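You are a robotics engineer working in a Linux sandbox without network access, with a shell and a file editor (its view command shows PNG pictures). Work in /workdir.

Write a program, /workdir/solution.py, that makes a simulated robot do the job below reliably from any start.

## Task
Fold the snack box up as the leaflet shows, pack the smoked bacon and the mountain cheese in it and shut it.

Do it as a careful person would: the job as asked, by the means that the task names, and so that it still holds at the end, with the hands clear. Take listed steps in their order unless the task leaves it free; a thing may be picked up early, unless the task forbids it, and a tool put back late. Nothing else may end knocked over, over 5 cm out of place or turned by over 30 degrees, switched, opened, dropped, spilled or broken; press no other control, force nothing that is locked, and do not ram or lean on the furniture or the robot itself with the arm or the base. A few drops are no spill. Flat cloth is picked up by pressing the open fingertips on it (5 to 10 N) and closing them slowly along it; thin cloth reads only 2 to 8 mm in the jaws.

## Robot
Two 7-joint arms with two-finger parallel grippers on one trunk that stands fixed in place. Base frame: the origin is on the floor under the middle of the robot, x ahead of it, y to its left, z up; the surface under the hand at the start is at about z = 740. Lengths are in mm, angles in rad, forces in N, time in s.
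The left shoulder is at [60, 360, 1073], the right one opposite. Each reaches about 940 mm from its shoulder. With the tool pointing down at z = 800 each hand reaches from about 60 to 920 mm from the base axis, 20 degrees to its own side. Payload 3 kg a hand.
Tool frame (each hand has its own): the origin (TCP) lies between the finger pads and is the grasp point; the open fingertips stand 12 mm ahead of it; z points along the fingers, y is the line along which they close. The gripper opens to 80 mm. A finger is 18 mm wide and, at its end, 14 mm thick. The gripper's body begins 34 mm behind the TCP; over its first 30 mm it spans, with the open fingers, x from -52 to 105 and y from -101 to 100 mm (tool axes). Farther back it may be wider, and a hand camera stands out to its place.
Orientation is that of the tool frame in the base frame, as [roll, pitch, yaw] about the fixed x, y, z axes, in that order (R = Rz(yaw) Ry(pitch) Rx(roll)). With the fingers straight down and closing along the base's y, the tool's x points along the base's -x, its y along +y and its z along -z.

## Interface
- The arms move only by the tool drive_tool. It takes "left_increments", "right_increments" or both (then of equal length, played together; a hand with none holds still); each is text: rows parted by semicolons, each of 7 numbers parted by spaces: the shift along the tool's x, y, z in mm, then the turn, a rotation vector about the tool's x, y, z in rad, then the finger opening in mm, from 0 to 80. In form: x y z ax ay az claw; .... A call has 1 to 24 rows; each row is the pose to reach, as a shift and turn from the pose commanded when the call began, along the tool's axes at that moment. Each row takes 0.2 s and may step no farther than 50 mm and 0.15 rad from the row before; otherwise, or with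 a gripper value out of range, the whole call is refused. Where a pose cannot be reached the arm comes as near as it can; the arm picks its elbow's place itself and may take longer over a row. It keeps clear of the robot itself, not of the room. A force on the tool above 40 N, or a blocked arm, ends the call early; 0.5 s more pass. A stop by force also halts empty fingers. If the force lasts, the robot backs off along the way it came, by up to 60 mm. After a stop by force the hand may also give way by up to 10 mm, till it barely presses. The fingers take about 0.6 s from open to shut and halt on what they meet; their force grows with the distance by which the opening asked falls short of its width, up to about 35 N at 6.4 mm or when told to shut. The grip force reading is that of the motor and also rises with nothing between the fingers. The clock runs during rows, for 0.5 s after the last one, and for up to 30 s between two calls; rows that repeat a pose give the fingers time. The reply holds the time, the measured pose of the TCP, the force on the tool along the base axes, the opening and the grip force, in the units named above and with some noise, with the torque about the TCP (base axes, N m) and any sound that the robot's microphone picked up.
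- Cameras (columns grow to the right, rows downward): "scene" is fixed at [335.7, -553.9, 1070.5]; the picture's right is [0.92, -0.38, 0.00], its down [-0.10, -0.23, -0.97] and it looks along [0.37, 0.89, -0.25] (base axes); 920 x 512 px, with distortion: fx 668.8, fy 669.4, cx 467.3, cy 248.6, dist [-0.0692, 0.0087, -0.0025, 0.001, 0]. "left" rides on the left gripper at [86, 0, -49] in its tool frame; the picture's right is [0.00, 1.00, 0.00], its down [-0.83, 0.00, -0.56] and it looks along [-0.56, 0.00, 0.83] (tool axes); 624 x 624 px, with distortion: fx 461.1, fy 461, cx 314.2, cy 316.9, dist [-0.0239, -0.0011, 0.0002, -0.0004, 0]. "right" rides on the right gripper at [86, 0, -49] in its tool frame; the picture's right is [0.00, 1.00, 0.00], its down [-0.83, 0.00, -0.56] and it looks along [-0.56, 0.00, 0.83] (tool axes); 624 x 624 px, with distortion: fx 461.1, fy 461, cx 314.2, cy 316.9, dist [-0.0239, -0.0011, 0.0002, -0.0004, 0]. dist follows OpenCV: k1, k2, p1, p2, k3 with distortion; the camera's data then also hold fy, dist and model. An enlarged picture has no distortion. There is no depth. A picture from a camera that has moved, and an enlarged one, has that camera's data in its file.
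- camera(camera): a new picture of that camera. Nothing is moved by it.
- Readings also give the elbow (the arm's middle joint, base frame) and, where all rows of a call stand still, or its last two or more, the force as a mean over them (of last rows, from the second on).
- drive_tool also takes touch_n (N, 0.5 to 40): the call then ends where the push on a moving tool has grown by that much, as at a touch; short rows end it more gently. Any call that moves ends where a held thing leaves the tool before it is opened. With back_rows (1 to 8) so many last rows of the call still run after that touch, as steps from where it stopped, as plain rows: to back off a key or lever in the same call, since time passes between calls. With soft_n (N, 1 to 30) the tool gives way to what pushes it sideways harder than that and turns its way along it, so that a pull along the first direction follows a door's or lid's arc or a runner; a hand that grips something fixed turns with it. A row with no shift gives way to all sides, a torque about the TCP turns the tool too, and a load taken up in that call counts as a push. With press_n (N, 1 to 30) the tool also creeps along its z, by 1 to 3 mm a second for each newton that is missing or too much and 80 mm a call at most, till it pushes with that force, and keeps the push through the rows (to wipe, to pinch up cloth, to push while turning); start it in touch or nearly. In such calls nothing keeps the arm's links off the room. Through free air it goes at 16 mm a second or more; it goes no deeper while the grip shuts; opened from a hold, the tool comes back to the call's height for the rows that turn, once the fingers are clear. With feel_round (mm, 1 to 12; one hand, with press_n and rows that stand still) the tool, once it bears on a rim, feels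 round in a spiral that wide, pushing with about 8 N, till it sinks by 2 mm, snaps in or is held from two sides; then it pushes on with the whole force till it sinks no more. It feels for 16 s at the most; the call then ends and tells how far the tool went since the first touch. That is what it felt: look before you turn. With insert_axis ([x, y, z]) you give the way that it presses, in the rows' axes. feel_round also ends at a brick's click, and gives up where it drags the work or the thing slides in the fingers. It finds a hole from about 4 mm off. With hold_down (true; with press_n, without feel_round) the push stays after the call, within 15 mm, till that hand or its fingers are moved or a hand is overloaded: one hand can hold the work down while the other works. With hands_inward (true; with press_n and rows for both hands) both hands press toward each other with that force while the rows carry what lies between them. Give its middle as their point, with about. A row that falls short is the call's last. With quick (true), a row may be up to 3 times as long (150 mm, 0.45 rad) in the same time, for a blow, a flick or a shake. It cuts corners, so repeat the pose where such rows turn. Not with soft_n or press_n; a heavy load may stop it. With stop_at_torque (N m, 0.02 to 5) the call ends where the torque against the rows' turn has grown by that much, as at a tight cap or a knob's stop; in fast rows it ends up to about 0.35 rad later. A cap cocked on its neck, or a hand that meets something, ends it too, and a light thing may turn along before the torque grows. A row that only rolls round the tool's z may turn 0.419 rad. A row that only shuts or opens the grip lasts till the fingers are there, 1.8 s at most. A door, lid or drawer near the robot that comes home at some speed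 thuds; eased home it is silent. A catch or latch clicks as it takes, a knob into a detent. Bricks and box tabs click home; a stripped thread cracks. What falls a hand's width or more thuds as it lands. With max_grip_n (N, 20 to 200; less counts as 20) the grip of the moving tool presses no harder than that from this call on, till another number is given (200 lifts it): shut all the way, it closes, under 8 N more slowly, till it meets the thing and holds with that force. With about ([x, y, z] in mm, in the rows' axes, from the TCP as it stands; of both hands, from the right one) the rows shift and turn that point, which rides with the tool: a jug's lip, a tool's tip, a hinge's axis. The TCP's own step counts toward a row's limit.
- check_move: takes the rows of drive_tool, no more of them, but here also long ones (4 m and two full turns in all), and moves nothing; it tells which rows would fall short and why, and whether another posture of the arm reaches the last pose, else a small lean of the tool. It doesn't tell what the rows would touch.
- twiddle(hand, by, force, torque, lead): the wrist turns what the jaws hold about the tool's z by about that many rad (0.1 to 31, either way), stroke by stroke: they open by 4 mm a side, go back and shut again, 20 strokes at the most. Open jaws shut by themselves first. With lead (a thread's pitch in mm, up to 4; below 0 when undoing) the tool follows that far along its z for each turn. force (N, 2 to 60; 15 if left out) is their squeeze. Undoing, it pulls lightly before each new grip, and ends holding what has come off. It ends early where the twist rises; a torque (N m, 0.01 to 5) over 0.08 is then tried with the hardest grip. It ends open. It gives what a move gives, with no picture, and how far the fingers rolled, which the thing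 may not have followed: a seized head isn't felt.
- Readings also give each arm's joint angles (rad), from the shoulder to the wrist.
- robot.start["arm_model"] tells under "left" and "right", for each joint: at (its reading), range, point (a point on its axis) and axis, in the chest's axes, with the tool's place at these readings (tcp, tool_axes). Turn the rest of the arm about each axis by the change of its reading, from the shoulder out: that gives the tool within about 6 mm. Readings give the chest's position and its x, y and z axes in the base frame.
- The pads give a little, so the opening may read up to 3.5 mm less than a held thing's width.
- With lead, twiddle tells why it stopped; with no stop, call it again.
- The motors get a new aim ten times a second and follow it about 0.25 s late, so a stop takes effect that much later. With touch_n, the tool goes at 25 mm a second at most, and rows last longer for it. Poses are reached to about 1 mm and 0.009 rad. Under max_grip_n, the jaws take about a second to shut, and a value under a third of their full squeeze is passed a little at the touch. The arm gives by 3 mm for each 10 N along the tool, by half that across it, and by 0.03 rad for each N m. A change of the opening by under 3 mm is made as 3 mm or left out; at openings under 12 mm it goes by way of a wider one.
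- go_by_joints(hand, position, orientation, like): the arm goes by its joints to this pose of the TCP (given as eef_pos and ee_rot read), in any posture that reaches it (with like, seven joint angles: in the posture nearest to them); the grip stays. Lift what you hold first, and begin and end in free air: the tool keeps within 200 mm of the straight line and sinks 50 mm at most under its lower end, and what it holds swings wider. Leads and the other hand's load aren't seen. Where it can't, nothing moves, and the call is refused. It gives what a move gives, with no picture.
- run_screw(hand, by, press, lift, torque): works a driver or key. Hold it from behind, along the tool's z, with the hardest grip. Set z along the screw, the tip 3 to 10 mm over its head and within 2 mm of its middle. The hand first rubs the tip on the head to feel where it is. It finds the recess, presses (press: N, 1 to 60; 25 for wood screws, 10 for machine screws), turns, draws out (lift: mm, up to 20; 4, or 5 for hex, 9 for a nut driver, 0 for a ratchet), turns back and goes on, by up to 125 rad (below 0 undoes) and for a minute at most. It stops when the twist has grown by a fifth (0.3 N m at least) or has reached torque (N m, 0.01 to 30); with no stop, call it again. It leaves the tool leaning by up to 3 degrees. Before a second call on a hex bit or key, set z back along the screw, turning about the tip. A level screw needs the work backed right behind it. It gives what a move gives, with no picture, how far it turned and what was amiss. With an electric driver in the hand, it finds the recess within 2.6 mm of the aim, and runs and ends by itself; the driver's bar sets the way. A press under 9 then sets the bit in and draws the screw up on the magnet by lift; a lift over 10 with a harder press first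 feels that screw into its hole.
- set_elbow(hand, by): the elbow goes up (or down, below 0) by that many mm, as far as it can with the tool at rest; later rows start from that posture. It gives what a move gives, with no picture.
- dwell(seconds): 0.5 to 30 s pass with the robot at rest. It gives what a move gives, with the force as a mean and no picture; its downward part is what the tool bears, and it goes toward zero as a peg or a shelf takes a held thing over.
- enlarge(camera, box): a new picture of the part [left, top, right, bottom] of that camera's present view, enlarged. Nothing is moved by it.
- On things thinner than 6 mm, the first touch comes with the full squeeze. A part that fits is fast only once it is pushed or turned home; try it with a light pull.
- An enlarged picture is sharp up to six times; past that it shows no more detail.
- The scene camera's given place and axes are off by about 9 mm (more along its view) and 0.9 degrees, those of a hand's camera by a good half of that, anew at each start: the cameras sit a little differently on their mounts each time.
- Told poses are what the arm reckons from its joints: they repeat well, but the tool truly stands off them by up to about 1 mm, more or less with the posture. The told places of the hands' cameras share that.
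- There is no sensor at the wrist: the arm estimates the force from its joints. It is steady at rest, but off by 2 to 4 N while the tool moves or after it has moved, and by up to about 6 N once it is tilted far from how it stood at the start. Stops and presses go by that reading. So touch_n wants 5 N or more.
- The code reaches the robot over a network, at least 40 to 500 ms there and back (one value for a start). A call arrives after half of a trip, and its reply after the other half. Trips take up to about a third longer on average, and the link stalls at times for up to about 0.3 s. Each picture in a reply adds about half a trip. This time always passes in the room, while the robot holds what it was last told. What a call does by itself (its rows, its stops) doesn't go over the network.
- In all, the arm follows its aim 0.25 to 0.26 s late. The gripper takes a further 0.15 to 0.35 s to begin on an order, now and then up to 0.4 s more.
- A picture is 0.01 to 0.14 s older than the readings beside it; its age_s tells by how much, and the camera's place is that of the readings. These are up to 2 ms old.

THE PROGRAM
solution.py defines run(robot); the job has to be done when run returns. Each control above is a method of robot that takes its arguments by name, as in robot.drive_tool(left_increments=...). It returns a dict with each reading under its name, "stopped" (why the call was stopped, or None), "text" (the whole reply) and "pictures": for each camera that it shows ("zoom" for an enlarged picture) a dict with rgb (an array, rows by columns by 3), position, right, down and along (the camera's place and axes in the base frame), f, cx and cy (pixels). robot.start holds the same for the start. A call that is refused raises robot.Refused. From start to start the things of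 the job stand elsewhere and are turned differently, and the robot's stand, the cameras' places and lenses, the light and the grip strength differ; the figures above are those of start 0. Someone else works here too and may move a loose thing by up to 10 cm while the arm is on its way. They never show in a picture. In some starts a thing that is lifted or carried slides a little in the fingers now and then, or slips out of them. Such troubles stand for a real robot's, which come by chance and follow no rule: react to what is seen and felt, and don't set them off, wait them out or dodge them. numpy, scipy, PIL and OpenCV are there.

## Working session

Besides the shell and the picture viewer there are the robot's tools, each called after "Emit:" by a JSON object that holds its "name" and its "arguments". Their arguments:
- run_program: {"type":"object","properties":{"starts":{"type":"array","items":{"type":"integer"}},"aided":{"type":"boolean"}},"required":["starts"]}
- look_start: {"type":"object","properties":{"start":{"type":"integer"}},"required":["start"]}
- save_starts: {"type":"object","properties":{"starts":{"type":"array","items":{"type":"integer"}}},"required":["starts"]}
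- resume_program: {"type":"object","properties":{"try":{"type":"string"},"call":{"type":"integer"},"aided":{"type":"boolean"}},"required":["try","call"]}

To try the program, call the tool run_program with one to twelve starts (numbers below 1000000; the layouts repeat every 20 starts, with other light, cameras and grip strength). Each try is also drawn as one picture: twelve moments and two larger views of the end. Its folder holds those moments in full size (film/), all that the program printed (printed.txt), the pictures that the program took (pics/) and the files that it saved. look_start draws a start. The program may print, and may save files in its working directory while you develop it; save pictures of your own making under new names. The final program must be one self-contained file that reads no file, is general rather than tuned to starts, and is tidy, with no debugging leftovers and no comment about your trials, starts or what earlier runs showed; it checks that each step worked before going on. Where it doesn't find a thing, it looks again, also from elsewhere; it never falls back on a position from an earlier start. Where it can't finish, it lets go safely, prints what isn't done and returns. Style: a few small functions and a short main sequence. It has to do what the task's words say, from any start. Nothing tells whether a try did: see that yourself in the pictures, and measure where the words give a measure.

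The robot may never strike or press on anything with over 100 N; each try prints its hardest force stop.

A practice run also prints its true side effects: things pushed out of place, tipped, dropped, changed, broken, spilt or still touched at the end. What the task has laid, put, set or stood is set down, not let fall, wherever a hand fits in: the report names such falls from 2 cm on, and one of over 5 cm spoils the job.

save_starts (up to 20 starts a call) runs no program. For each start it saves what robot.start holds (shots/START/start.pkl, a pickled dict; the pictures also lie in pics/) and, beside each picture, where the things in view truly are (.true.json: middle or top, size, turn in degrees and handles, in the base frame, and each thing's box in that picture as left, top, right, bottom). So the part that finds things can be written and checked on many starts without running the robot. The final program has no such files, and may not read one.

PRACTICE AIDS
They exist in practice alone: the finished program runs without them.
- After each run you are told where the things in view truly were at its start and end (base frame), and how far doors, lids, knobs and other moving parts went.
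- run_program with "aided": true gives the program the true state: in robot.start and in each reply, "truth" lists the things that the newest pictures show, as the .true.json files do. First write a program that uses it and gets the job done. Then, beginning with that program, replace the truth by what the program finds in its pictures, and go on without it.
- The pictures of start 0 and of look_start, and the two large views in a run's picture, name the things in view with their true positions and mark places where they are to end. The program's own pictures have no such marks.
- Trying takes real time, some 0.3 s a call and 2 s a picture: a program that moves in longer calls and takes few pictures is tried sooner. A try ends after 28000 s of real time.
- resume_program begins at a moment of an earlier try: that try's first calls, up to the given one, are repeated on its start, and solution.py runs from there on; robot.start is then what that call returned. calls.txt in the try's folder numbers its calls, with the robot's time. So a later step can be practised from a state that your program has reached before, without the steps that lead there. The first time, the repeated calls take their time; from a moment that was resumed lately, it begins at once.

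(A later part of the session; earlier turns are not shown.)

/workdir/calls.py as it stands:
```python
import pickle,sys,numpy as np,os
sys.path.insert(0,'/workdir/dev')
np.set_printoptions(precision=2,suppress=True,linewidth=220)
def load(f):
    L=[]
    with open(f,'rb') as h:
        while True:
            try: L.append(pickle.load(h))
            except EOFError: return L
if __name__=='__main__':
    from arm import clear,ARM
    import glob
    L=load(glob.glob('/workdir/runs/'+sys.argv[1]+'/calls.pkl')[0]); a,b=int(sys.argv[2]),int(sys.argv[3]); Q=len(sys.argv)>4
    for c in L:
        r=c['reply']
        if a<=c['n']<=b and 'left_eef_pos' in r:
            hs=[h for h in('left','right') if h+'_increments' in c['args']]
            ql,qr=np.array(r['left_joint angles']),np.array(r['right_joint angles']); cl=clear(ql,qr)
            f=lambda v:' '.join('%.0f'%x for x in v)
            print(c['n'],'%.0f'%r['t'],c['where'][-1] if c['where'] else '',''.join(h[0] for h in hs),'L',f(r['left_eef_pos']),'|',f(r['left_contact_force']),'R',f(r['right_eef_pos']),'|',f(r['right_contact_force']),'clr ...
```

Emit:
{"name": "run_program", "arguments": {"starts": [6,0,8,3,12], "aided": true}}

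```text
start 6: the program crashed; ended at 282 s after 110 calls; force stops 1, the hardest at 40 N; side effects: none; picture: runs/058_start6/film.png
truly, at the start (base frame, mm): snack box middle [680.0, 127.0, 741.0], turned 0.0 degrees; smoked bacon middle [702.0, -226.0, 757.0], turned -87.0 degrees; snack box inside top [680.0, 129.0, 743.0], turned 0.0 degrees; mountain cheese middle [610.0, -231.0, 757.0], turned -87.0 degrees; snack box left back ear middle [564.0, 247.0, 741.0], turned to 0.0 degrees (shut 90.0, open 0.0); snack box left side middle [565.0, 127.0, 741.0], turned to 0.0 degrees (shut 90.0, open 0.0); snack box back wall middle [680.0, 248.0, 741.0], turned to -0.0 degrees (shut 90.0, open 0.0); snack box left lid wing middle [573.0, 366.0, 741.0], turned to 0.0 degrees (shut 90.0, open 0.0); picnic board middle [656.0, -228.0, 744.0], turned -87.0 degrees; snack box lid middle [679.0, 364.0, 741.0], turned to 0.0 degrees (shut 90.0, open 0.0); snack box left front ear middle [566.0, 4.0, 741.0], turned to -0.0 degrees (shut 90.0, open 0.0); snack box inner wall middle [682.0, -48.0, 741.0], turned to 0.0 degrees (shut 90.0, open 0.0); snack box right back ear middle [795.0, 248.0, 741.0], turned to 0.0 degrees (shut 90.0, open 0.0); snack box front wall middle [681.0, 7.0, 741.0], turned to -0.0 degrees (shut 90.0, open 0.0); snack box wall top middle [681.0, -21.0, 741.0], turned to -0.0 degrees (shut 90.0, open 0.0); snack box right side middle [796.0, 128.0, 741.0], turned to 0.0 degrees (shut 90.0, open 0.0)
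truly, at the end (base frame, mm): snack box middle [574.0, 111.0, 741.0], turned 2.0 degrees; smoked bacon middle [702.0, -226.0, 757.0], turned -87.0 degrees; snack box inside top [573.0, 113.0, 743.0], turned 2.0 degrees; mountain cheese middle [610.0, -231.0, 757.0], turned -87.0 degrees; snack box left front ear middle [475.0, -13.0, 765.0], turned to -21.4 degrees (shut 90.0, open 0.0); snack box left side middle [482.0, 108.0, 766.0], turned to 88.8 degrees (shut 90.0, open 0.0); snack box front wall middle [577.0, -10.0, 742.0], turned to 0.0 degrees (shut 90.0, open 0.0); snack box wall top middle [578.0, -37.0, 742.0], turned to 0.0 degrees (shut 90.0, open 0.0); snack box inner wall middle [579.0, -64.0, 742.0], turned to 0.0 degrees (shut 90.0, open 0.0); snack box lid flap middle [563.0, 458.0, 742.0], turned to 0.0 degrees (shut 90.0, open 0.0); snack box right front ear middle [674.0, -8.0, 765.0], turned to -4.2 degrees (shut 90.0, open 0.0); snack box right side middle [668.0, 114.0, 766.0], turned to 83.3 degrees (shut 90.0, open 0.0); snack box left back ear middle [468.0, 226.0, 765.0], turned to -22.4 degrees (shut 90.0, open 0.0); snack box lid middle [566.0, 347.0, 741.0], turned to -0.0 degrees (shut 90.0, open 0.0); snack box back wall middle [570.0, 232.0, 741.0], turned to -0.0 degrees (shut 90.0, open 0.0); snack box right lid wing middle [672.0, 354.0, 742.0], turned to 0.1 degrees (shut 90.0, open 0.0)
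truly, parts that move: snack box left back ear turns from 90 (shut) to 0 (open) degrees: 0 at the start, -45.6 to 0.1 on the way, -22.4 at the end; snack box left side turns from 90 (shut) to 0 (open) degrees: 0 at the start, 0 to 151 on the way, 88.8 at the end; snack box back wall turns from 90 (shut) to 0 (open) degrees: -0 at the start, -0 to -0 on the way, -0 at the end; snack box left lid wing turns from 90 (shut) to 0 (open) degrees: 0 at the start, 0 to 0.1 on the way, 0.1 at the end; snack box lid turns from 90 (shut) to 0 (open) degrees: 0 at the start, 0 to 0 on the way, -0 at the end; snack box left front ear turns from 90 (shut) to 0 (open) degrees: -0 at the start, -43.5 to 0.1 on the way, -21.4 at the end; snack box inner wall turns from 90 (shut) to 0 (open) degrees: 0 at the start, 0 to 0 on the way, 0 at the end; snack box right back ear turns from 90 (shut) to 0 (open) degrees: 0 at the start, -16.1 to 0 on the way, -4.2 at the end
uld meet the other arm; short by 5.0 mm and 0.0 rad)
  c76 fold_sides/near/lift_panel right hand: row 1 (row 1: the arm would meet the other arm; short by 27.0 mm and 0.0 rad)
the near side: a pose is out of reach
211 c81 #15 moved [27.   6.4  5.7] ns=65
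  c104 fold_sides/near/lift_panel right hand: row 2 (row 2: the arm would meet the other arm; short by 5.0 mm and 0.0 rad)
270 c105 #19 moved [2.5 1.  0.6] ns=89 nfe=-21 nbe=-22
  c108 fold_ears/pin/hold right hand: row 7 (row 7: joint 5, 6 at its end (1 is at the shoulder); short by 7.0 mm and 0.087 rad)
  c109 fold_ears/pin/hold right hand: row 1 (row 1: joint 5, 6 at its end (1 is at the shoulder); short by 3.0 mm and 0.017 rad)
Traceback (most recent call last):
  File "solution.py", line 927, in run
    fold_ears(job)
    ~~~~~~~~~^^^^^
  File "solution.py", line 637, in fold_ears
    retry(job, 'the ' + name, lambda: act(name, su, sv), lambda: job.angle[name] > 72)
    ~~~~~^^^^^^^^^^^^^^^^^^^^^^^^^^^^^^^^^^^^^^^^^^^^^^^^^^^^^^^^^^^^^^^^^^^^^^^^^^^^^
  File "solution.py", line 496, in retry
    act()
    ~~~^^
  File "solution.py", line 637, in <lambda>
    retry(job, 'the ' + name, lambda: act(name, su, sv), lambda: job.angle[name] > 72)
                                      ~~~^^^^^^^^^^^^^^
  File "solution.py", line 629, in act
    job.pin('right', FRONT_PIN, 80)
    ~~~~~~~^^^^^^^^^^^^^^^^^^^^^^^^
  File "solution.py", line 466, in pin
    self.arms.hold(hand, T, opening)
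    ~~~~~~~~~~~~~~^^^^^^^^^^^^^^^^^^
  File "solution.py", line 219, in hold
    self.go(**{hand: [shifted(T, UP), shifted(T, down * 5)]}, step=4)
    ~~~~~~~^^^^^^^^^^^^^^^^^^^^^^^^^^^^^^^^^^^^^^^^^^^^^^^^^^^^^^^^^^
  File "solution.py", line 167, in go
    self.reply = self.robot.drive_tool(
                 ~~~~~~~~~~~~~~~~~~~~~^
  File "solution.py", line 352, in call
    R=getattr(s.r,name)(**k); s.n+=1
Refused: row 1 steps farther than a row can; nothing moved

start 0: the program ran to its end; ended at 579 s after 247 calls; force stops 0; side effects: none; picture: runs/058_start0/film.png
truly, at the start (base frame, mm): snack box middle [634.0, 247.0, 741.0], turned -27.0 degrees; smoked bacon middle [712.0, -77.0, 757.0], turned -94.0 degrees; snack box inside top [634.0, 248.0, 743.0], turned -27.0 degrees; mountain cheese middle [620.0, -70.0, 757.0], turned -94.0 degrees; snack box left side middle [530.0, 299.0, 741.0], turned to 0.0 degrees (shut 90.0, open 0.0); snack box left back ear middle [584.0, 406.0, 741.0], turned to 0.0 degrees (shut 90.0, open 0.0); snack box left front ear middle [475.0, 189.0, 741.0], turned to -0.0 degrees (shut 90.0, open 0.0); snack box back wall middle [688.0, 355.0, 741.0], turned to -0.0 degrees (shut 90.0, open 0.0); snack box front wall middle [579.0, 139.0, 741.0], turned to -0.0 degrees (shut 90.0, open 0.0); picnic board middle [666.0, -73.0, 744.0], turned -94.0 degrees; snack box left lid wing middle [646.0, 508.0, 741.0], turned to 0.0 degrees (shut 90.0, open 0.0); snack box wall top middle [567.0, 114.0, 741.0], turned to -0.0 degrees (shut 90.0, open 0.0); snack box inner wall middle [555.0, 90.0, 741.0], turned to 0.0 degrees (shut 90.0, open 0.0); snack box lid middle [739.0, 458.0, 741.0], turned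 to 0.0 degrees (shut 90.0, open 0.0); snack box right side middle [737.0, 195.0, 741.0], turned to 0.0 degrees (shut 90.0, open 0.0); snack box right back ear middle [791.0, 303.0, 741.0], turned to 0.0 degrees (shut 90.0, open 0.0)
truly, at the end (base frame, mm): snack box middle [567.0, 124.0, 741.0], turned 1.0 degrees; snack box inside top [567.0, 126.0, 743.0], turned 1.0 degrees; snack box lid middle [567.0, 129.0, 787.0], turned to 91.3 degrees (shut 90.0, open 0.0); picnic board middle [666.0, -73.0, 744.0], turned -94.0 degrees; snack box wall top middle [568.0, 30.0, 790.0], turned to 88.1 degrees (shut 90.0, open 0.0); snack box back wall middle [566.0, 221.0, 766.0], turned to 90.0 degrees (shut 90.0, open 0.0); snack box front wall middle [568.0, 27.0, 766.0], turned to 89.4 degrees (shut 90.0, open 0.0); snack box inner wall middle [568.0, 34.0, 766.0], turned to 91.0 degrees (shut 90.0, open 0.0); snack box lid flap middle [568.0, 38.0, 766.0], turned to 88.9 degrees (shut 90.0, open 0.0); snack box left lid wing middle [479.0, 125.0, 768.0], turned to 87.8 degrees (shut 90.0, open 0.0); snack box right lid wing middle [655.0, 127.0, 768.0], turned to 87.8 degrees (shut 90.0, open 0.0); snack box left side middle [475.0, 123.0, 766.0], turned to 89.3 degrees (shut 90.0, open 0.0); snack box right side middle [659.0, 125.0, 766.0], turned to 89.3 degrees (shut 90.0, open 0.0); leaflet middle [965.0, 335.0, 873.0], turned -96.0 degrees
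truly, parts that move: snack box left side turns from 90 (shut) to 0 (open) degrees: 0 at the start, 0 to 143.7 on the way, 89.3 at the end; snack box left back ear turns from 90 (shut) to 0 (open) degrees: 0 at the start, -20.9 to 145.3 on the way, 89.6 at the end; snack box left front ear turns from 90 (shut) to 0 (open) degrees: -0 at the start, -20.9 to 145.3 on the way, 89.6 at the end; snack box back wall turns from 90 (shut) to 0 (open) degrees: -0 at the start, -0.1 to 90.4 on the way, 90 at the end; snack box front wall turns from 90 (shut) to 0 (open) degrees: -0 at the start, -0 to 91.8 on the way, 89.4 at the end; snack box left lid wing turns from 90 (shut) to 0 (open) degrees: 0 at the start, 0 to 150.9 on the way, 87.8 at the end; snack box wall top turns from 90 (shut) to 0 (open) degrees: -0 at the start, -0 to 88.4 on the way, 88.1 at the end; snack box inner wall turns from 90 (shut) to 0 (open) degrees: 0 at the start, -0.2 to 109.4 on the way, 91 at the end
edge [np.float64(467.0), np.float64(456.0)]
 23 c13 #3 moved [11.2 -1.6 -6.9] 
squaring up the blank: not yet
 37 c22 #5 moved [ 1.9 -0.4 -1.5] 
114 c56 #13 moved [-6.2  0.5  0.9] fs=82
157 c71 #15 moved [4.3 1.5 0.9] ns=84 nfe=-8 nbe=-8
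190 c84 #17 moved [-0.2  0.  -0. ] ns=81 nbe=84
210 c92 #19 moved [0. 0. 0.] fs=78 fbe=83
240 c105 #21 moved [-0.  0. -0.] ffe=84
259 c113 #23 moved [-0.  0. -0.] nfe=84
    push 14 [90.0, 72.2, 108.0] [-2.8 -6.2 13.8] 9.3
    push 10 [89.8, 74.8, 105.5] [-1.5 -4.6 16.7] 9.3
  c139 fold_front/lock_front heard: click, click
    push 6 [90.0, 80.4, 100.0] [-2.7 -7.8 22.9] 9.3
  c143 fold_front/lock_front/let_go_front right hand: row 10 (row 10: the arm would meet the other arm; short by 10.0 mm and 0.0 rad)
320 c144 #25 moved [0.7 0.2 0.2] ns=89 ffe=90 nfe=90 fw=89 wt=86 iw=93
327 c148 #26 moved [-0.6  0.2 -0. ] fs=89
389 c175 #29 moved [ 4.  -0.2  2.3] fw=87
416 c185 #31 moved [-0.1 -2.3 -1.3] nw=88
444 c199 #33 moved [-0.8 -1.4 -0.1] f=63
488 c217 #36 moved [0.5 0.7 0.1] bw=18 l=23 f=59
506 c223 #38 moved [ 0.1  0.1 -0.1] bw=13
579 c247 #41 moved [ 0.2 -1.  -0. ] fbe=90 nbe=90 bw=90 l=91 f=89
The box is folded, packed and shut.

start 8: the program ran to its end; ended at 688 s after 317 calls; force stops 3, the hardest at 50 N; side effects: none; picture: runs/058_start8/film.png
truly, at the start (base frame, mm): snack box middle [484.0, 273.0, 741.0], turned 31.0 degrees; smoked bacon middle [544.0, -63.0, 757.0], turned -103.0 degrees; snack box inside top [483.0, 274.0, 743.0], turned 31.0 degrees; mountain cheese middle [454.0, -42.0, 757.0], turned -103.0 degrees; picnic board middle [499.0, -52.0, 744.0], turned -103.0 degrees; snack box right side middle [583.0, 332.0, 741.0], turned to 0.0 degrees (shut 90.0, open 0.0); snack box back wall middle [422.0, 377.0, 741.0], turned to -0.0 degrees (shut 90.0, open 0.0); snack box right back ear middle [522.0, 435.0, 741.0], turned to 0.0 degrees (shut 90.0, open 0.0); snack box left side middle [384.0, 214.0,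 741.0], turned to 0.0 degrees (shut 90.0, open 0.0); snack box left back ear middle [323.0, 318.0, 741.0], turned to 0.0 degrees (shut 90.0, open 0.0); snack box front wall middle [545.0, 169.0, 741.0], turned to -0.0 degrees (shut 90.0, open 0.0); snack box lid middle [364.0, 476.0, 741.0], turned to -0.0 degrees (shut 90.0, open 0.0); snack box right front ear middle [646.0, 226.0, 741.0], turned to -0.0 degrees (shut 90.0, open 0.0); snack box right lid wing middle [453.0, 533.0, 741.0], turned to 0.0 degrees (shut 90.0, open 0.0); snack box wall top middle [559.0, 145.0, 741.0], turned to -0.0 degrees (shut 90.0, open 0.0); leaflet middle [784.0, 251.0, 873.0], turned -93.0 degrees
truly, at the end (base frame, mm): snack box middle [487.0, 160.0, 742.0], turned -3.0 degrees; smoked bacon middle [544.0, -63.0, 757.0], turned -103.0 degrees; snack box inside top [487.0, 161.0, 743.0], turned -3.0 degrees; mountain cheese middle [455.0, -42.0, 757.0], turned -103.0 degrees; picnic board middle [500.0, -53.0, 744.0], turned -103.0 degrees; snack box wall top middle [482.0, 66.0, 790.0], turned to 88.5 degrees (shut 90.0, open 0.0); snack box front wall middle [482.0, 63.0, 766.0], turned to 89.4 degrees (shut 90.0, open 0.0); snack box inner wall middle [482.0, 70.0, 766.0], turned to 90.7 degrees (shut 90.0, open 0.0); snack box left side middle [395.0, 165.0, 766.0], turned to 89.2 degrees (shut 90.0, open 0.0); snack box left back ear middle [427.0, 259.0, 766.0], turned to 83.6 degrees (shut 90.0, open 0.0); snack box back wall middle [493.0, 280.0, 741.0], turned to -0.0 degrees (shut 90.0, open 0.0); snack box right back ear middle [557.0, 253.0, 766.0], turned to 82.7 degrees (shut 90.0, open 0.0); snack box right side middle [579.0, 155.0, 766.0], turned to 89.2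 degrees (shut 90.0, open 0.0); snack box left lid wing middle [394.0, 404.0, 742.0], turned to 0.0 degrees (shut 90.0, open 0.0); snack box lid middle [499.0, 396.0, 741.0], turned to 0.0 degrees (shut 90.0, open 0.0); snack box right lid wing middle [588.0, 394.0, 760.0], turned to 85.1 degrees (shut 90.0, open 0.0)
truly, parts that move: snack box right side turns from 90 (shut) to 0 (open) degrees: 0 at the start, 0 to 145.2 on the way, 89.2 at the end; snack box back wall turns from 90 (shut) to 0 (open) degrees: -0 at the start, -0.3 to 0.2 on the way, -0 at the end; snack box right back ear turns from 90 (shut) to 0 (open) degrees: 0 at the start, -25.2 to 142.6 on the way, 82.7 at the end; snack box left side turns from 90 (shut) to 0 (open) degrees: 0 at the start, 0 to 142 on the way, 89.2 at the end; snack box left back ear turns from 90 (shut) to 0 (open) degrees: 0 at the start, -16.4 to 144.8 on the way, 83.6 at the end; snack box front wall turns from 90 (shut) to 0 (open) degrees: -0 at the start, -0 to 91.8 on the way, 89.4 at the end; snack box lid turns from 90 (shut) to 0 (open) degrees: -0 at the start, -0 to 0.3 on the way, 0 at the end; snack box right front ear turns from 90 (shut) to 0 (open) degrees: -0 at the start, -25.2 to 143.5 on the way, 89.6 at the end
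edge [np.float64(309.0), np.float64(318.0)]
 22 c13 #3 moved [9.5 3.8 4.7] 
squaring up the blank: not yet
112 c56 #13 moved [-3.2  0.1  0.5] fs=85 ffe=-10 fbe=-10
176 c85 #17 moved [6.8 2.3 2.2] ns=3
the near side: not yet
212 c100 #19 moved [5.1 2.7 1.9] ns=83 nfe=-4 nbe=-4
  c103 fold_ears/pin/park/elbow_up left hand: row 1
246 c114 #21 moved [ 0. -0.  0.] ns=80 nbe=84
267 c123 #23 moved [ 0. -0.  0.] fs=81 fbe=83
296 c136 #25 moved [-0.1  0.  -0. ] ffe=83
316 c144 #27 moved [ 0. -0.  0.] nfe=85
  c169 fold_front/raise_front right hand: row 7 (row 7: the arm would meet the other arm; short by 5.0 mm and 0.0 rad)
    push 14 [90.1, 67.9, 112.0] [-3.3 -4.5 12.4] 9.3
    push 10 [90.1, 74.0, 106.2] [-4.6 -7.1 17.9] 9.3
  c184 fold_front/lock_front heard: click, click
    push 6 [90.0, 80.7, 99.7] [-3.  -8.  24.3] 9.3
  c188 fold_front/lock_front/let_go_front right hand: row 5 (row 5: the arm would meet the other arm; short by 12.0 mm and 0.0 rad)
398 c189 #31 moved [1.9 0.1 0.5] fs=89 ns=89 ffe=90 nfe=90 fw=89 wt=86 iw=93
470 c220 #35 moved [ 2.4 -1.1  2.1] fw=85
  c241 crease_lid/crease/lift_panel/catch_edge stopped in row 3 (left hand): the force on the tool passed its limit at 40 N
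the near wing: stopped in row 3 (left hand): the force on the tool passed its limit at 40 N (the readings are from after the stop); the commanded pose is now the measured one
  c257 crease_lid/crease/lift_panel/catch_edge stopped in row 3 (left hand): the force on the tool passed its limit at 50 N
the near wing: stopped in row 3 (left hand): the force on the tool passed its limit at 50 N (the readings are from after the stop); the commanded pose is now the measured one
  c266 crease_lid/crease/pin/park/elbow_up left hand: row 1
  c274 crease_lid/crease/lift_panel/catch_edge stopped in row 3 (left hand): the force on the tool passed its limit at 40 N
the near wing: stopped in row 3 (left hand): the force on the tool passed its limit at 40 N (the readings are from after the stop); the commanded pose is now the measured one
673 c311 #47 moved [-7.5 -3.6 -3.2] 
the near wing: not yet
  c314 stand_back/park/elbow_up left hand: row 1
Not done: the near wing, and all that follows it.

start 3: the program ran to its end; ended at 689 s after 294 calls; force stops 4, the hardest at 46 N; side effects: none; picture: runs/058_start3/film.png
truly, at the start (base frame, mm): snack box middle [662.0, 243.0, 741.0], turned 53.0 degrees; smoked bacon middle [642.0, -59.0, 757.0], turned -4.0 degrees; snack box inside top [660.0, 244.0, 743.0], turned 53.0 degrees; mountain cheese middle [637.0, -151.0, 757.0], turned -4.0 degrees; snack box back wall middle [565.0, 316.0, 741.0], turned to 0.0 degrees (shut 90.0, open 0.0); snack box left back ear middle [496.0, 223.0, 741.0], turned to 0.0 degrees (shut 90.0, open 0.0); snack box lid middle [474.0, 385.0, 741.0], turned to -0.0 degrees (shut 90.0, open 0.0); snack box right back ear middle [636.0, 407.0, 741.0], turned to 0.0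 degrees (shut 90.0, open 0.0); snack box left side middle [592.0, 150.0, 741.0], turned to 0.0 degrees (shut 90.0, open 0.0); snack box left lid wing middle [407.0, 303.0, 741.0], turned to 0.0 degrees (shut 90.0, open 0.0); snack box right side middle [732.0, 335.0, 741.0], turned to -0.0 degrees (shut 90.0, open 0.0); picnic board middle [639.0, -105.0, 744.0], turned -4.0 degrees; snack box right lid wing middle [535.0, 472.0, 741.0], turned to 0.0 degrees (shut 90.0, open 0.0); snack box front wall middle [758.0, 169.0, 741.0], turned to -0.0 degrees (shut 90.0, open 0.0); snack box lid flap middle [385.0, 453.0, 741.0], turned to -0.0 degrees (shut 90.0, open 0.0); snack box left front ear middle [689.0, 76.0, 741.0], turned to 0.0 degrees (shut 90.0, open 0.0)
truly, at the end (base frame, mm): snack box middle [557.0, 47.0, 741.0], turned -3.0 degrees; smoked bacon middle [559.0, 88.0, 752.0], turned -3.0 degrees; snack box inside top [557.0, 49.0, 743.0], turned -3.0 degrees; mountain cheese middle [555.0, 13.0, 752.0], turned -3.0 degrees; snack box wall top middle [552.0, -46.0, 790.0], turned to 87.9 degrees (shut 90.0, open 0.0); picnic board middle [639.0, -151.0, 744.0], turned -2.0 degrees; snack box front wall middle [552.0, -49.0, 766.0], turned to 89.4 degrees (shut 90.0, open 0.0); snack box inner wall middle [552.0, -42.0, 766.0], turned to 91.3 degrees (shut 90.0, open 0.0); snack box left lid wing middle [478.0, 231.0, 847.0], turned to 86.3 degrees (shut 90.0, open 0.0); snack box lid flap middle [570.0, 281.0, 927.0], turned to 62.1 degrees (shut 90.0, open 0.0); snack box right side middle [649.0, 42.0, 766.0], turned to 89.1 degrees (shut 90.0, open 0.0); snack box left side middle [465.0, 52.0, 766.0], turned to 89.1 degrees (shut 90.0, open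 0.0); snack box lid middle [567.0, 240.0, 834.0], turned to 37.1 degrees (shut 90.0, open 0.0); snack box left back ear middle [497.0, 147.0, 766.0], turned to 83.1 degrees (shut 90.0, open 0.0); snack box right lid wing middle [656.0, 221.0, 847.0], turned to 80.7 degrees (shut 90.0, open 0.0); snack box back wall middle [563.0, 167.0, 749.0], turned to 19.3 degrees (shut 90.0, open 0.0)
truly, parts that move: snack box back wall turns from 90 (shut) to 0 (open) degrees: 0 at the start, -0.2 to 45.3 on the way, 19.3 at the end; snack box left back ear turns from 90 (shut) to 0 (open) degrees: 0 at the start, -22.3 to 143.7 on the way, 83.1 at the end; snack box lid turns from 90 (shut) to 0 (open) degrees: -0 at the start, -0 to 87.7 on the way, 37.1 at the end; snack box right back ear turns from 90 (shut) to 0 (open) degrees: 0 at the start, -11.6 to 144.5 on the way, 83.3 at the end; snack box left side turns from 90 (shut) to 0 (open) degrees: 0 at the start, -0.1 to 144.2 on the way, 89.1 at the end; snack box left lid wing turns from 90 (shut) to 0 (open) degrees: 0 at the start, -0.7 to 149.1 on the way, 86.3 at the end; snack box right side turns from 90 (shut) to 0 (open) degrees: -0 at the start, -0 to 140.1 on the way, 89.1 at the end; snack box right lid wing turns from 90 (shut) to 0 (open) degrees: 0 at the start, 0 to 143.9 on the way, 80.7 at the end
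 1.1] ns=84 nfe=-8 nbe=-8
186 c84 #17 moved [ 0.  -0.  -0.1] ns=81 nbe=83
206 c92 #19 moved [ 0.  0. -0.] fs=79 fbe=83
234 c105 #21 moved [ 0.  0. -0.] ffe=83
253 c113 #23 moved [ 0.  0. -0.] nfe=83
    push 14 [90.4, 70.9, 100.6] [-8.7 -1.1 19.4] 14.4
    push 10 [89.8, 73.7, 106.5] [-4.7 -7.1 20.5] 9.4
  c139 fold_front/lock_front heard: click, click
    push 6 [89.7, 82.2, 98.3] [-4.3 -4.5 19.6] 9.4
  c143 fold_front/lock_front/let_go_front right hand: row 7 (row 7: the arm would meet the other arm; short by 4.0 mm and 0.0 rad)
313 c144 #25 moved [-0.  -1.4  0.1] fs=89 ns=89 ffe=90 nfe=90 fw=89 wt=88 iw=91
380 c175 #29 moved [ 3.7 -0.3  2.4] fw=84
406 c185 #31 moved [-2.7 -2.7 -2.1] nw=87
434 c199 #33 moved [-3.6 -1.5 -0.8] f=62
477 c217 #36 moved [0.7 0.  0.1] bw=18 l=25 f=59
  c221 pack stopped in row 4 (right hand): the held thing left the tool
packing the bacon: stopped in row 4 (right hand): the held thing left the tool; the commanded pose is now the measured one
499 c229 #39 moved [-0.1  0.1  0.1] bw=10
  c246 shut/stand_back_wall stopped in row 13 (left hand): the force on the tool passed its limit at 45 N
shutting the lid: stopped in row 13 (left hand): the force on the tool passed its limit at 45 N (the readings are from after the stop); the commanded pose is now the measured one
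  c250 shut/stand_back/park/elbow_up right hand: row 1
568 c252 #43 moved [  0.4 -16.9  -0.5] l=36 f=62
  c259 shut/stand_back_wall stopped in row 13 (left hand): the force on the tool passed its limit at 44 N
shutting the lid: stopped in row 13 (left hand): the force on the tool passed its limit at 44 N (the readings are from after the stop); the commanded pose is now the measured one
605 c264 #44 moved [  1.1 -18.7  -0.6] 
  c271 shut/stand_back_wall stopped in row 13 (left hand): the force on the tool passed its limit at 45 N
shutting the lid: stopped in row 13 (left hand): the force on the tool passed its limit at 45 N (the readings are from after the stop); the commanded pose is now the measured one
642 c276 #45 moved [  1.9 -13.5  -0.7] 
  c283 shut/stand_back_wall stopped in row 13 (left hand): the force on the tool passed its limit at 46 N
shutting the lid: stopped in row 13 (left hand): the force on the tool passed its limit at 46 N (the readings are from after the stop); the commanded pose is now the measured one
  c287 shut/stand_back/park/elbow_up right hand: row 1
680 c289 #46 moved [  1.6 -13.7  -0.6] 
Not done: shutting the lid, and all that follows it.

start 12: the program ran to its end; ended at 852 s after 368 calls; force stops 6, the hardest at 72 N; side effects: none; picture: runs/058_start12/film.png
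truly, at the start (base frame, mm): snack box middle [546.0, 71.0, 741.0], turned -4.0 degrees; smoked bacon middle [553.0, -264.0, 757.0], turned -91.0 degrees; snack box inside top [546.0, 73.0, 743.0], turned -4.0 degrees; mountain cheese middle [461.0, -263.0, 757.0], turned -91.0 degrees; snack box back wall middle [554.0, 192.0, 741.0], turned to -0.0 degrees (shut 90.0, open 0.0); picnic board middle [507.0, -264.0, 744.0], turned -91.0 degrees; snack box right back ear middle [669.0, 183.0, 741.0], turned to 0.0 degrees (shut 90.0, open 0.0); snack box right side middle [661.0, 63.0, 741.0], turned to 0.0 degrees (shut 90.0, open 0.0); snack box left back ear middle [439.0, 199.0, 741.0], turned to 0.0 degrees (shut 90.0, open 0.0); snack box lid middle [562.0, 307.0, 741.0], turned to 0.0 degrees (shut 90.0, open 0.0); snack box left side middle [430.0, 79.0, 741.0], turned to 0.0 degrees (shut 90.0, open 0.0); leaflet middle [832.0, 0.0, 873.0], turned -80.0 degrees; snack box right lid wing middle [668.0, 303.0, 741.0], turned to 0.0 degrees (shut 90.0, open 0.0); snack box front wall middle [537.0, -49.0, 741.0], turned to -0.0 degrees (shut 90.0, open 0.0); snack box inner wall middle [533.0, -103.0, 741.0], turned to 0.0 degrees (shut 90.0, open 0.0); snack box right front ear middle [652.0, -59.0, 741.0], turned to -0.0 degrees (shut 90.0, open 0.0)
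truly, at the end (base frame, mm): snack box middle [499.0, -71.0, 742.0], turned -2.0 degrees; smoked bacon middle [553.0, -266.0, 757.0], turned -90.0 degrees; snack box inside top [500.0, -70.0, 743.0], turned -2.0 degrees; mountain cheese middle [461.0, -265.0, 757.0], turned -90.0 degrees; picnic board middle [508.0, -266.0, 744.0], turned -90.0 degrees; snack box wall top middle [495.0, -165.0, 790.0], turned to 88.7 degrees (shut 90.0, open 0.0); snack box front wall middle [495.0, -168.0, 766.0], turned to 89.4 degrees (shut 90.0, open 0.0); snack box inner wall middle [496.0, -161.0, 766.0], turned to 90.4 degrees (shut 90.0, open 0.0); snack box left front ear middle [433.0, -162.0, 766.0], turned to 89.6 degrees (shut 90.0, open 0.0); snack box left side middle [408.0, -67.0, 766.0], turned to 89.2 degrees (shut 90.0, open 0.0); snack box left back ear middle [439.0, 28.0, 766.0], turned to 83.6 degrees (shut 90.0, open 0.0); snack box back wall middle [505.0, 49.0, 742.0], turned to -0.0 degrees (shut 90.0, open 0.0); snack box right back ear middle [569.0, 22.0, 766.0], turned to 83.6 degrees (shut 90.0, open 0.0); snack box right side middle [591.0, -75.0, 766.0], turned to 89.2 degrees (shut 90.0, open 0.0); snack box left lid wing middle [404.0, 172.0, 742.0], turned to 0.1 degrees (shut 90.0, open 0.0); snack box lid middle [510.0, 165.0, 741.0], turned to 0.0 degrees (shut 90.0, open 0.0)
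truly, parts that move: snack box back wall turns from 90 (shut) to 0 (open) degrees: -0 at the start, -0.1 to 0.1 on the way, -0 at the end; snack box right back ear turns from 90 (shut) to 0 (open) degrees: 0 at the start, 0 to 144.6 on the way, 83.6 at the end; snack box right side turns from 90 (shut) to 0 (open) degrees: 0 at the start, 0 to 134 on the way, 89.2 at the end; snack box left back ear turns from 90 (shut) to 0 (open) degrees: 0 at the start, -13 to 144.7 on the way, 83.6 at the end; snack box lid turns from 90 (shut) to 0 (open) degrees: 0 at the start, 0 to 0 on the way, 0 at the end; snack box left side turns from 90 (shut) to 0 (open) degrees: 0 at the start, 0 to 140.8 on the way, 89.2 at the end; snack box right lid wing turns from 90 (shut) to 0 (open) degrees: 0 at the start, 0 to 156.4 on the way, 91.7 at the end; snack box front wall turns from 90 (shut) to 0 (open) degrees: -0 at the start, -0 to 91.9 on the way, 89.4 at the end
.9] 
the near side: not yet
  c155 fold_sides/near/pin/park/elbow_up right hand: row 1
  c172 fold_sides/near/lift_panel right hand: row 2 (row 2: the arm would meet the other arm; short by 12.0 mm and 0.0 rad)
398 c173 #27 moved [7.1 1.8 2.4] ns=83
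  c176 fold_ears/pin/elbow_up right hand: row 1
436 c187 #29 moved [ 0.  0. -0.] ns=79 nbe=84
457 c195 #31 moved [ 0.  0. -0.] fs=76 fbe=84
  c198 fold_ears/pin/park/elbow_up right hand: row 1
489 c209 #33 moved [ 0.2 -0.   0. ] ffe=84
510 c217 #35 moved [ 0.  0. -0.] nfe=85
    push 14 [90.0, 72.2, 108.0] [-2.3 -6.3 19.4] 9.3
    push 10 [89.9, 75.6, 104.7] [-1.1 -5.7 22.8] 9.3
  c257 fold_front/lock_front heard: click, click
    push 6 [89.8, 82.4, 98.1] [-0.1 -6.5 29.7] 9.3
599 c262 #39 moved [0.5 0.  0.1] fs=89 ffe=90 nfe=90 fw=89 wt=88 iw=91
  c266 crease_lid/crease/slide_box/pinch_front/elbow_up right hand: row 1
608 c267 #40 moved [-0.6  0.2 -0.2] ns=89
675 c294 #43 moved [1.9 0.2 1.8] fw=92
  c315 crease_lid/crease/lift_panel/catch_edge stopped in row 3 (left hand): the force on the tool passed its limit at 56 N
the near wing: stopped in row 3 (left hand): the force on the tool passed its limit at 56 N (the readings are from after the stop); the commanded pose is now the measured one
  c331 crease_lid/crease/lift_panel/catch_edge stopped in row 3 (left hand): the force on the tool passed its limit at 72 N
the near wing: stopped in row 3 (left hand): the force on the tool passed its limit at 72 N (the readings are from after the stop); the commanded pose is now the measured one
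778 c337 #49 moved [ 1.8 -2.7 -1.6] 
  c347 crease_lid/crease/lift_panel/catch_edge stopped in row 3 (left hand): the force on the tool passed its limit at 40 N
the near wing: stopped in row 3 (left hand): the force on the tool passed its limit at 40 N (the readings are from after the stop); the commanded pose is now the measured one
  c362 crease_lid/crease/lift_panel/catch_edge stopped in row 3 (left hand): the force on the tool passed its limit at 51 N
the near wing: stopped in row 3 (left hand): the force on the tool passed its limit at 51 N (the readings are from after the stop); the commanded pose is now the measured one
  c363 crease_lid/crease/stand_back stopped in row 1 (left hand): the force on the tool passed its limit at 40 N
Not done: stopped in row 1 (left hand): the force on the tool passed its limit at 40 N (the readings are from after the stop); the commanded pose is now the measured one, and all that follows it.
```

View /workdir/runs/058_start0/film.png

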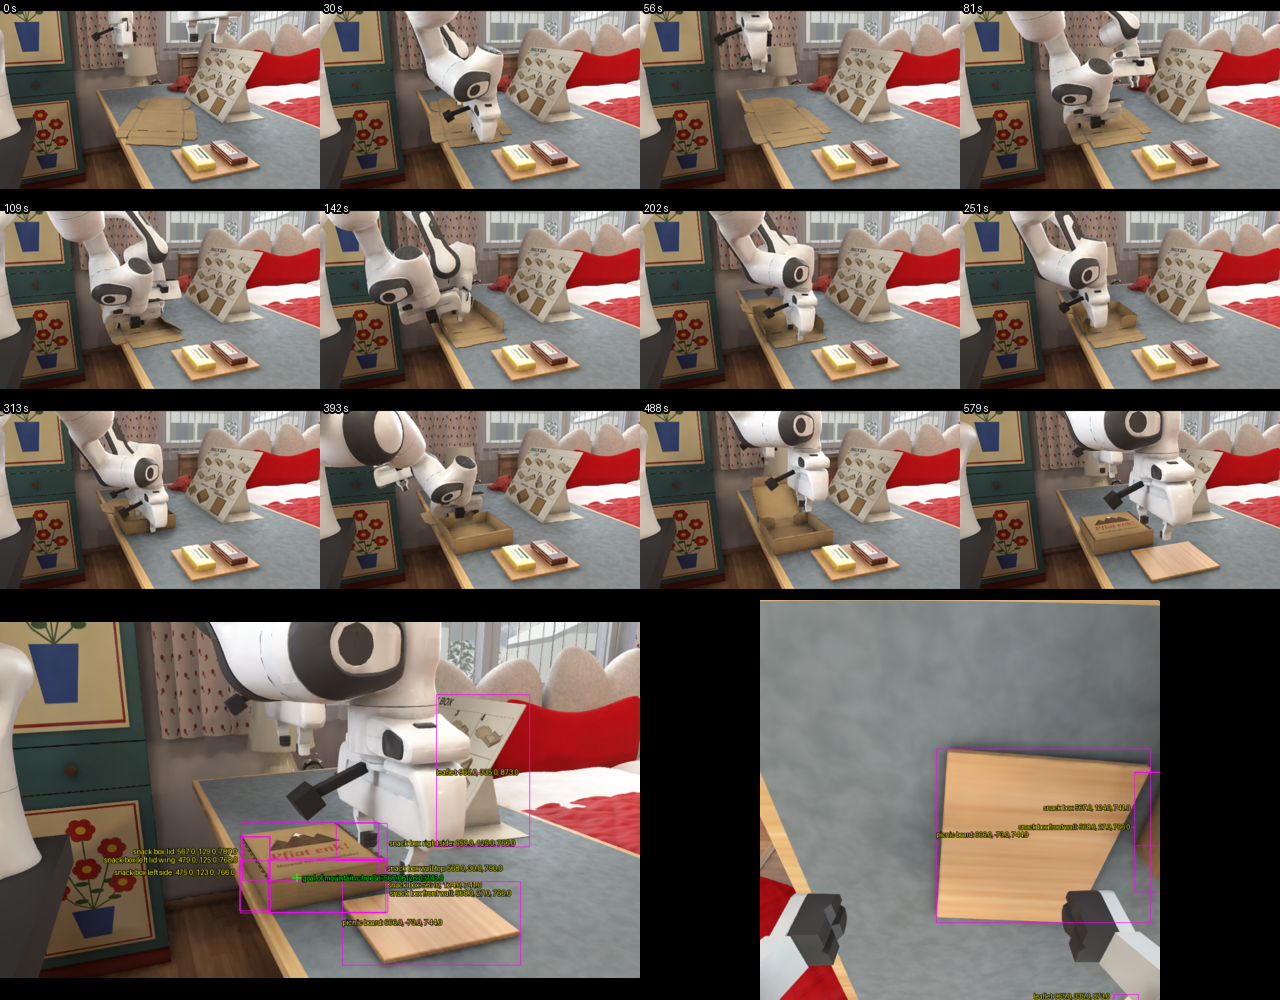

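```bash
cd /workdir; cut -c1-190 runs/058_start6/printed.txt | head -30; python calls.py 058_start6 60 110 q | cut -c1-220 | awk 'NR%1==0' | sed -n '1,22p;42,52p'
```

```text
edge [np.float64(463.0), np.float64(453.0)]
  c38 fold_sides/far/lift_panel/catch_edge stopped in row 2 (right hand): the force on the tool passed its limit at 40 N
the far side: stopped in row 2 (right hand): the force on the tool passed its limit at 40 N (the readings are from after the stop); the commanded pose is now the measured one
 99 c43 #11 moved [-5.  -0.2  1. ] 
154 c63 #13 moved [-3.   0.7  0.8] fs=84 ffe=-4 fbe=-4
  c74 fold_sides/near/lift_panel right hand: row 6 (row 6: the arm would meet the other arm; short by 5.0 mm and 0.0 rad)
  c76 fold_sides/near/lift_panel right hand: row 1 (row 1: the arm would meet the other arm; short by 27.0 mm and 0.0 rad)
the near side: a pose is out of reach
211 c81 #15 moved [27.   6.4  5.7] ns=65
  c104 fold_sides/near/lift_panel right hand: row 2 (row 2: the arm would meet the other arm; short by 5.0 mm and 0.0 rad)
270 c105 #19 moved [2.5 1.  0.6] ns=89 nfe=-21 nbe=-22
  c108 fold_ears/pin/hold right hand: row 7 (row 7: joint 5, 6 at its end (1 is at the shoulder); short by 7.0 mm and 0.087 rad)
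  c109 fold_ears/pin/hold right hand: row 1 (row 1: joint 5, 6 at its end (1 is at the shoulder); short by 3.0 mm and 0.017 rad)
Traceback (most recent call last):
  File "solution.py", line 927, in run
    fold_ears(job)
    ~~~~~~~~~^^^^^
  File "solution.py", line 637, in fold_ears
    retry(job, 'the ' + name, lambda: act(name, su, sv), lambda: job.angle[name] > 72)
    ~~~~~^^^^^^^^^^^^^^^^^^^^^^^^^^^^^^^^^^^^^^^^^^^^^^^^^^^^^^^^^^^^^^^^^^^^^^^^^^^^^
  File "solution.py", line 496, in retry
    act()
    ~~~^^
  File "solution.py", line 637, in <lambda>
    retry(job, 'the ' + name, lambda: act(name, su, sv), lambda: job.angle[name] > 72)
                                      ~~~^^^^^^^^^^^^^^
60 148 wait  L 639 133 778 | 1 0 14 R 509 77 758 | -5 1 22 clr 22(7,7) [0.24 0.67 0.1  1.95 0.78 0.5  1.21] [0.51 0.74 0.27 1.95 1.3  0.3  0.99] sw 4 -11
61 151 lift_panel l L 684 134 790 | 1 -1 -0 R 510 77 758 | -6 0 23 clr 57(7,7) [0.25 0.73 0.05 1.79 0.71 0.6  1.29] [0.5  0.74 0.28 1.95 1.3  0.3  0.99] sw 2 -11
62 154 lift_panel l L 724 186 864 | 0 -0 -2 R 510 77 758 | -5 1 22 clr 128(7,7) [ 0.2   0.66 -0.01  1.7   0.63  0.8   1.33] [0.5  0.74 0.28 1.95 1.3  0.3  0.99] sw -0 -11
64 157 release lr L 725 186 864 | 0 -0 -2 R 510 76 854 | 0 1 2 clr 120(7,7) [ 0.2   0.66 -0.01  1.7   0.63  0.8   1.33] [0.55 0.49 0.21 2.07 1.14 0.39 1.24] sw -0 -6
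65 161 park r L 725 185 864 | 0 0 0 R 572 -150 882 | 2 1 2 clr 204(7,7) [ 0.2   0.65 -0.01  1.7   0.63  0.8   1.33] [ 0.46  0.3  -0.07  2.21  0.04  0.63  0.34] sw -0 1
66 166 hold l L 554 166 765 | 1 -1 0 R 571 -150 882 | 1 1 2 clr 130(5,7) [0.28 0.57 0.07 2.13 0.05 0.61 0.34] [ 0.46  0.3  -0.07  2.21  0.04  0.63  0.34] sw 2 1
67 168 hold l L 555 166 756 | 2 1 11 R 571 -150 882 | 1 1 2 clr 129(5,7) [0.29 0.59 0.07 2.13 0.04 0.58 0.34] [ 0.46  0.3  -0.07  2.21  0.04  0.63  0.34] sw 2 1
68 169 hold l L 555 166 756 | 1 1 17 R 571 -150 882 | 1 1 2 clr 130(5,7) [0.29 0.59 0.07 2.13 0.04 0.58 0.34] [ 0.46  0.3  -0.07  2.21  0.04  0.63  0.34] sw 2 1
69 173 lift_panel r L 555 166 756 | 1 1 18 R 371 -5 852 | 0 3 -1 clr 73(5,7) [0.29 0.59 0.07 2.13 0.04 0.58 0.34] [0.77 0.25 0.17 2.37 2.5  0.04 0.06] sw 2 -2
71 177 lift_panel r L 555 166 756 | 1 0 17 R 402 50 760 | 0 1 3 clr 7(5,5) [0.29 0.59 0.07 2.13 0.04 0.58 0.34] [ 0.96  0.6  -0.02  2.09  2.6   0.12 -0.02] sw 2 1
72 180 lift_panel r L 557 167 756 | 6 2 14 R 415 49 744 | -10 -3 4 clr 2(5,5) [0.29 0.59 0.07 2.13 0.04 0.57 0.35] [ 0.9   0.65  0.01  2.05  2.59  0.13 -0.04] sw 2 -0
73 186 lift_panel r L 557 167 756 | 6 2 15 R 456 52 788 | -3 1 4 clr -1(5,5) [0.29 0.59 0.07 2.13 0.04 0.57 0.35] [ 0.66  0.61  0.23  1.99  2.4  -0.01  0.04] sw 2 -8
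74 188 lift_panel r L 557 167 756 | 6 2 15 R 474 52 786 | -3 2 7 clr -3(5,5) [0.29 0.59 0.07 2.13 0.04 0.57 0.35] [ 0.55  0.67  0.32  1.91  2.44 -0.06 -0.09] sw 2 -11
75 194 wait  L 557 167 756 | 6 2 15 R 475 52 785 | -2 2 6 clr -3(5,5) [0.29 0.59 0.07 2.13 0.04 0.57 0.35] [ 0.55  0.67  0.32  1.91  2.44 -0.06 -0.09] sw 2 -11
76 196 lift_panel r L 557 167 756 | 6 1 15 R 475 52 785 | -2 2 6 clr -3(5,5) [0.29 0.59 0.07 2.13 0.04 0.57 0.35] [ 0.55  0.67  0.32  1.91  2.44 -0.06 -0.09] sw 2 -11
77 198 release lr L 552 167 854 | 2 -2 -2 R 476 52 855 | 1 0 1 clr -2(5,5) [ 0.1   0.37  0.26  2.18 -0.04  0.77  0.41] [ 0.31  0.58  0.6   1.93  2.37 -0.22 -0.06] sw 5 -18
78 202 park l L 552 532 885 | 1 -2 -1 R 476 52 855 | 1 2 2 clr 313(2,6) [-0.43  0.24  0.07  2.27  0.23  0.7  -0.52] [ 0.31  0.58  0.6   1.93  2.37 -0.23 -0.06] sw 1 -18
79 207 park r L 552 532 885 | 1 -0 -0 R 572 -151 879 | -0 2 1 clr 432(2,5) [-0.43  0.24  0.07  2.27  0.23  0.7  -0.52] [ 0.46  0.31 -0.07  2.21  0.03  0.63  0.34] sw 1 1
80 211 view l L 447 156 990 | 1 -2 -1 R 572 -151 879 | 0 1 3 clr 105(7,5) [-0.06 -0.25  0.55  2.54  0.18  0.83  0.38] [ 0.46  0.31 -0.07  2.21  0.03  0.63  0.34] sw -8 1
82 213 release lr L 447 156 990 | 1 -2 -1 R 572 -151 879 | 0 1 3 clr 105(7,5) [-0.06 -0.25  0.55  2.54  0.18  0.83  0.38] [ 0.46  0.31 -0.07  2.21  0.03  0.63  0.34] sw -8 1
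83 216 square_up lr L 568 309 906 | 2 -1 -2 R 610 -21 904 | 1 1 2 clr 171(7,7) [-0.26  0.19  0.3   2.3   0.28  0.76 -0.17] [0.36 0.46 0.15 1.92 0.42 0.69 0.17] sw 3 -4
85 220 square_up lr L 568 308 767 | 2 -0 -1 R 609 -22 764 | 0 1 3 clr 170(7,7) [-0.22  0.53  0.27  2.27  0.26  0.46 -0.21] [0.34 0.75 0.19 1.86 0.46 0.47 0.07] sw 8 -7
108 279 hold r L 561 533 884 | 1 -1 -1 R 499 29 849 | -0 1 1 clr 347(5,7) [-0.48  0.26  0.12  2.25  0.21  0.7  -0.5 ] [ 0.15  0.82  0.65  1.6   2.85 -0.57 -1.29] sw 2 -26
109 281 hold r L 561 533 884 | 1 -1 -1 R 500 27 848 | 1 1 2 clr 348(5,6) [-0.48  0.26  0.12  2.25  0.21  0.7  -0.5 ] [ 0.15  0.82  0.66  1.6   2.84 -0.57 -1.3 ] sw 2 -27
```

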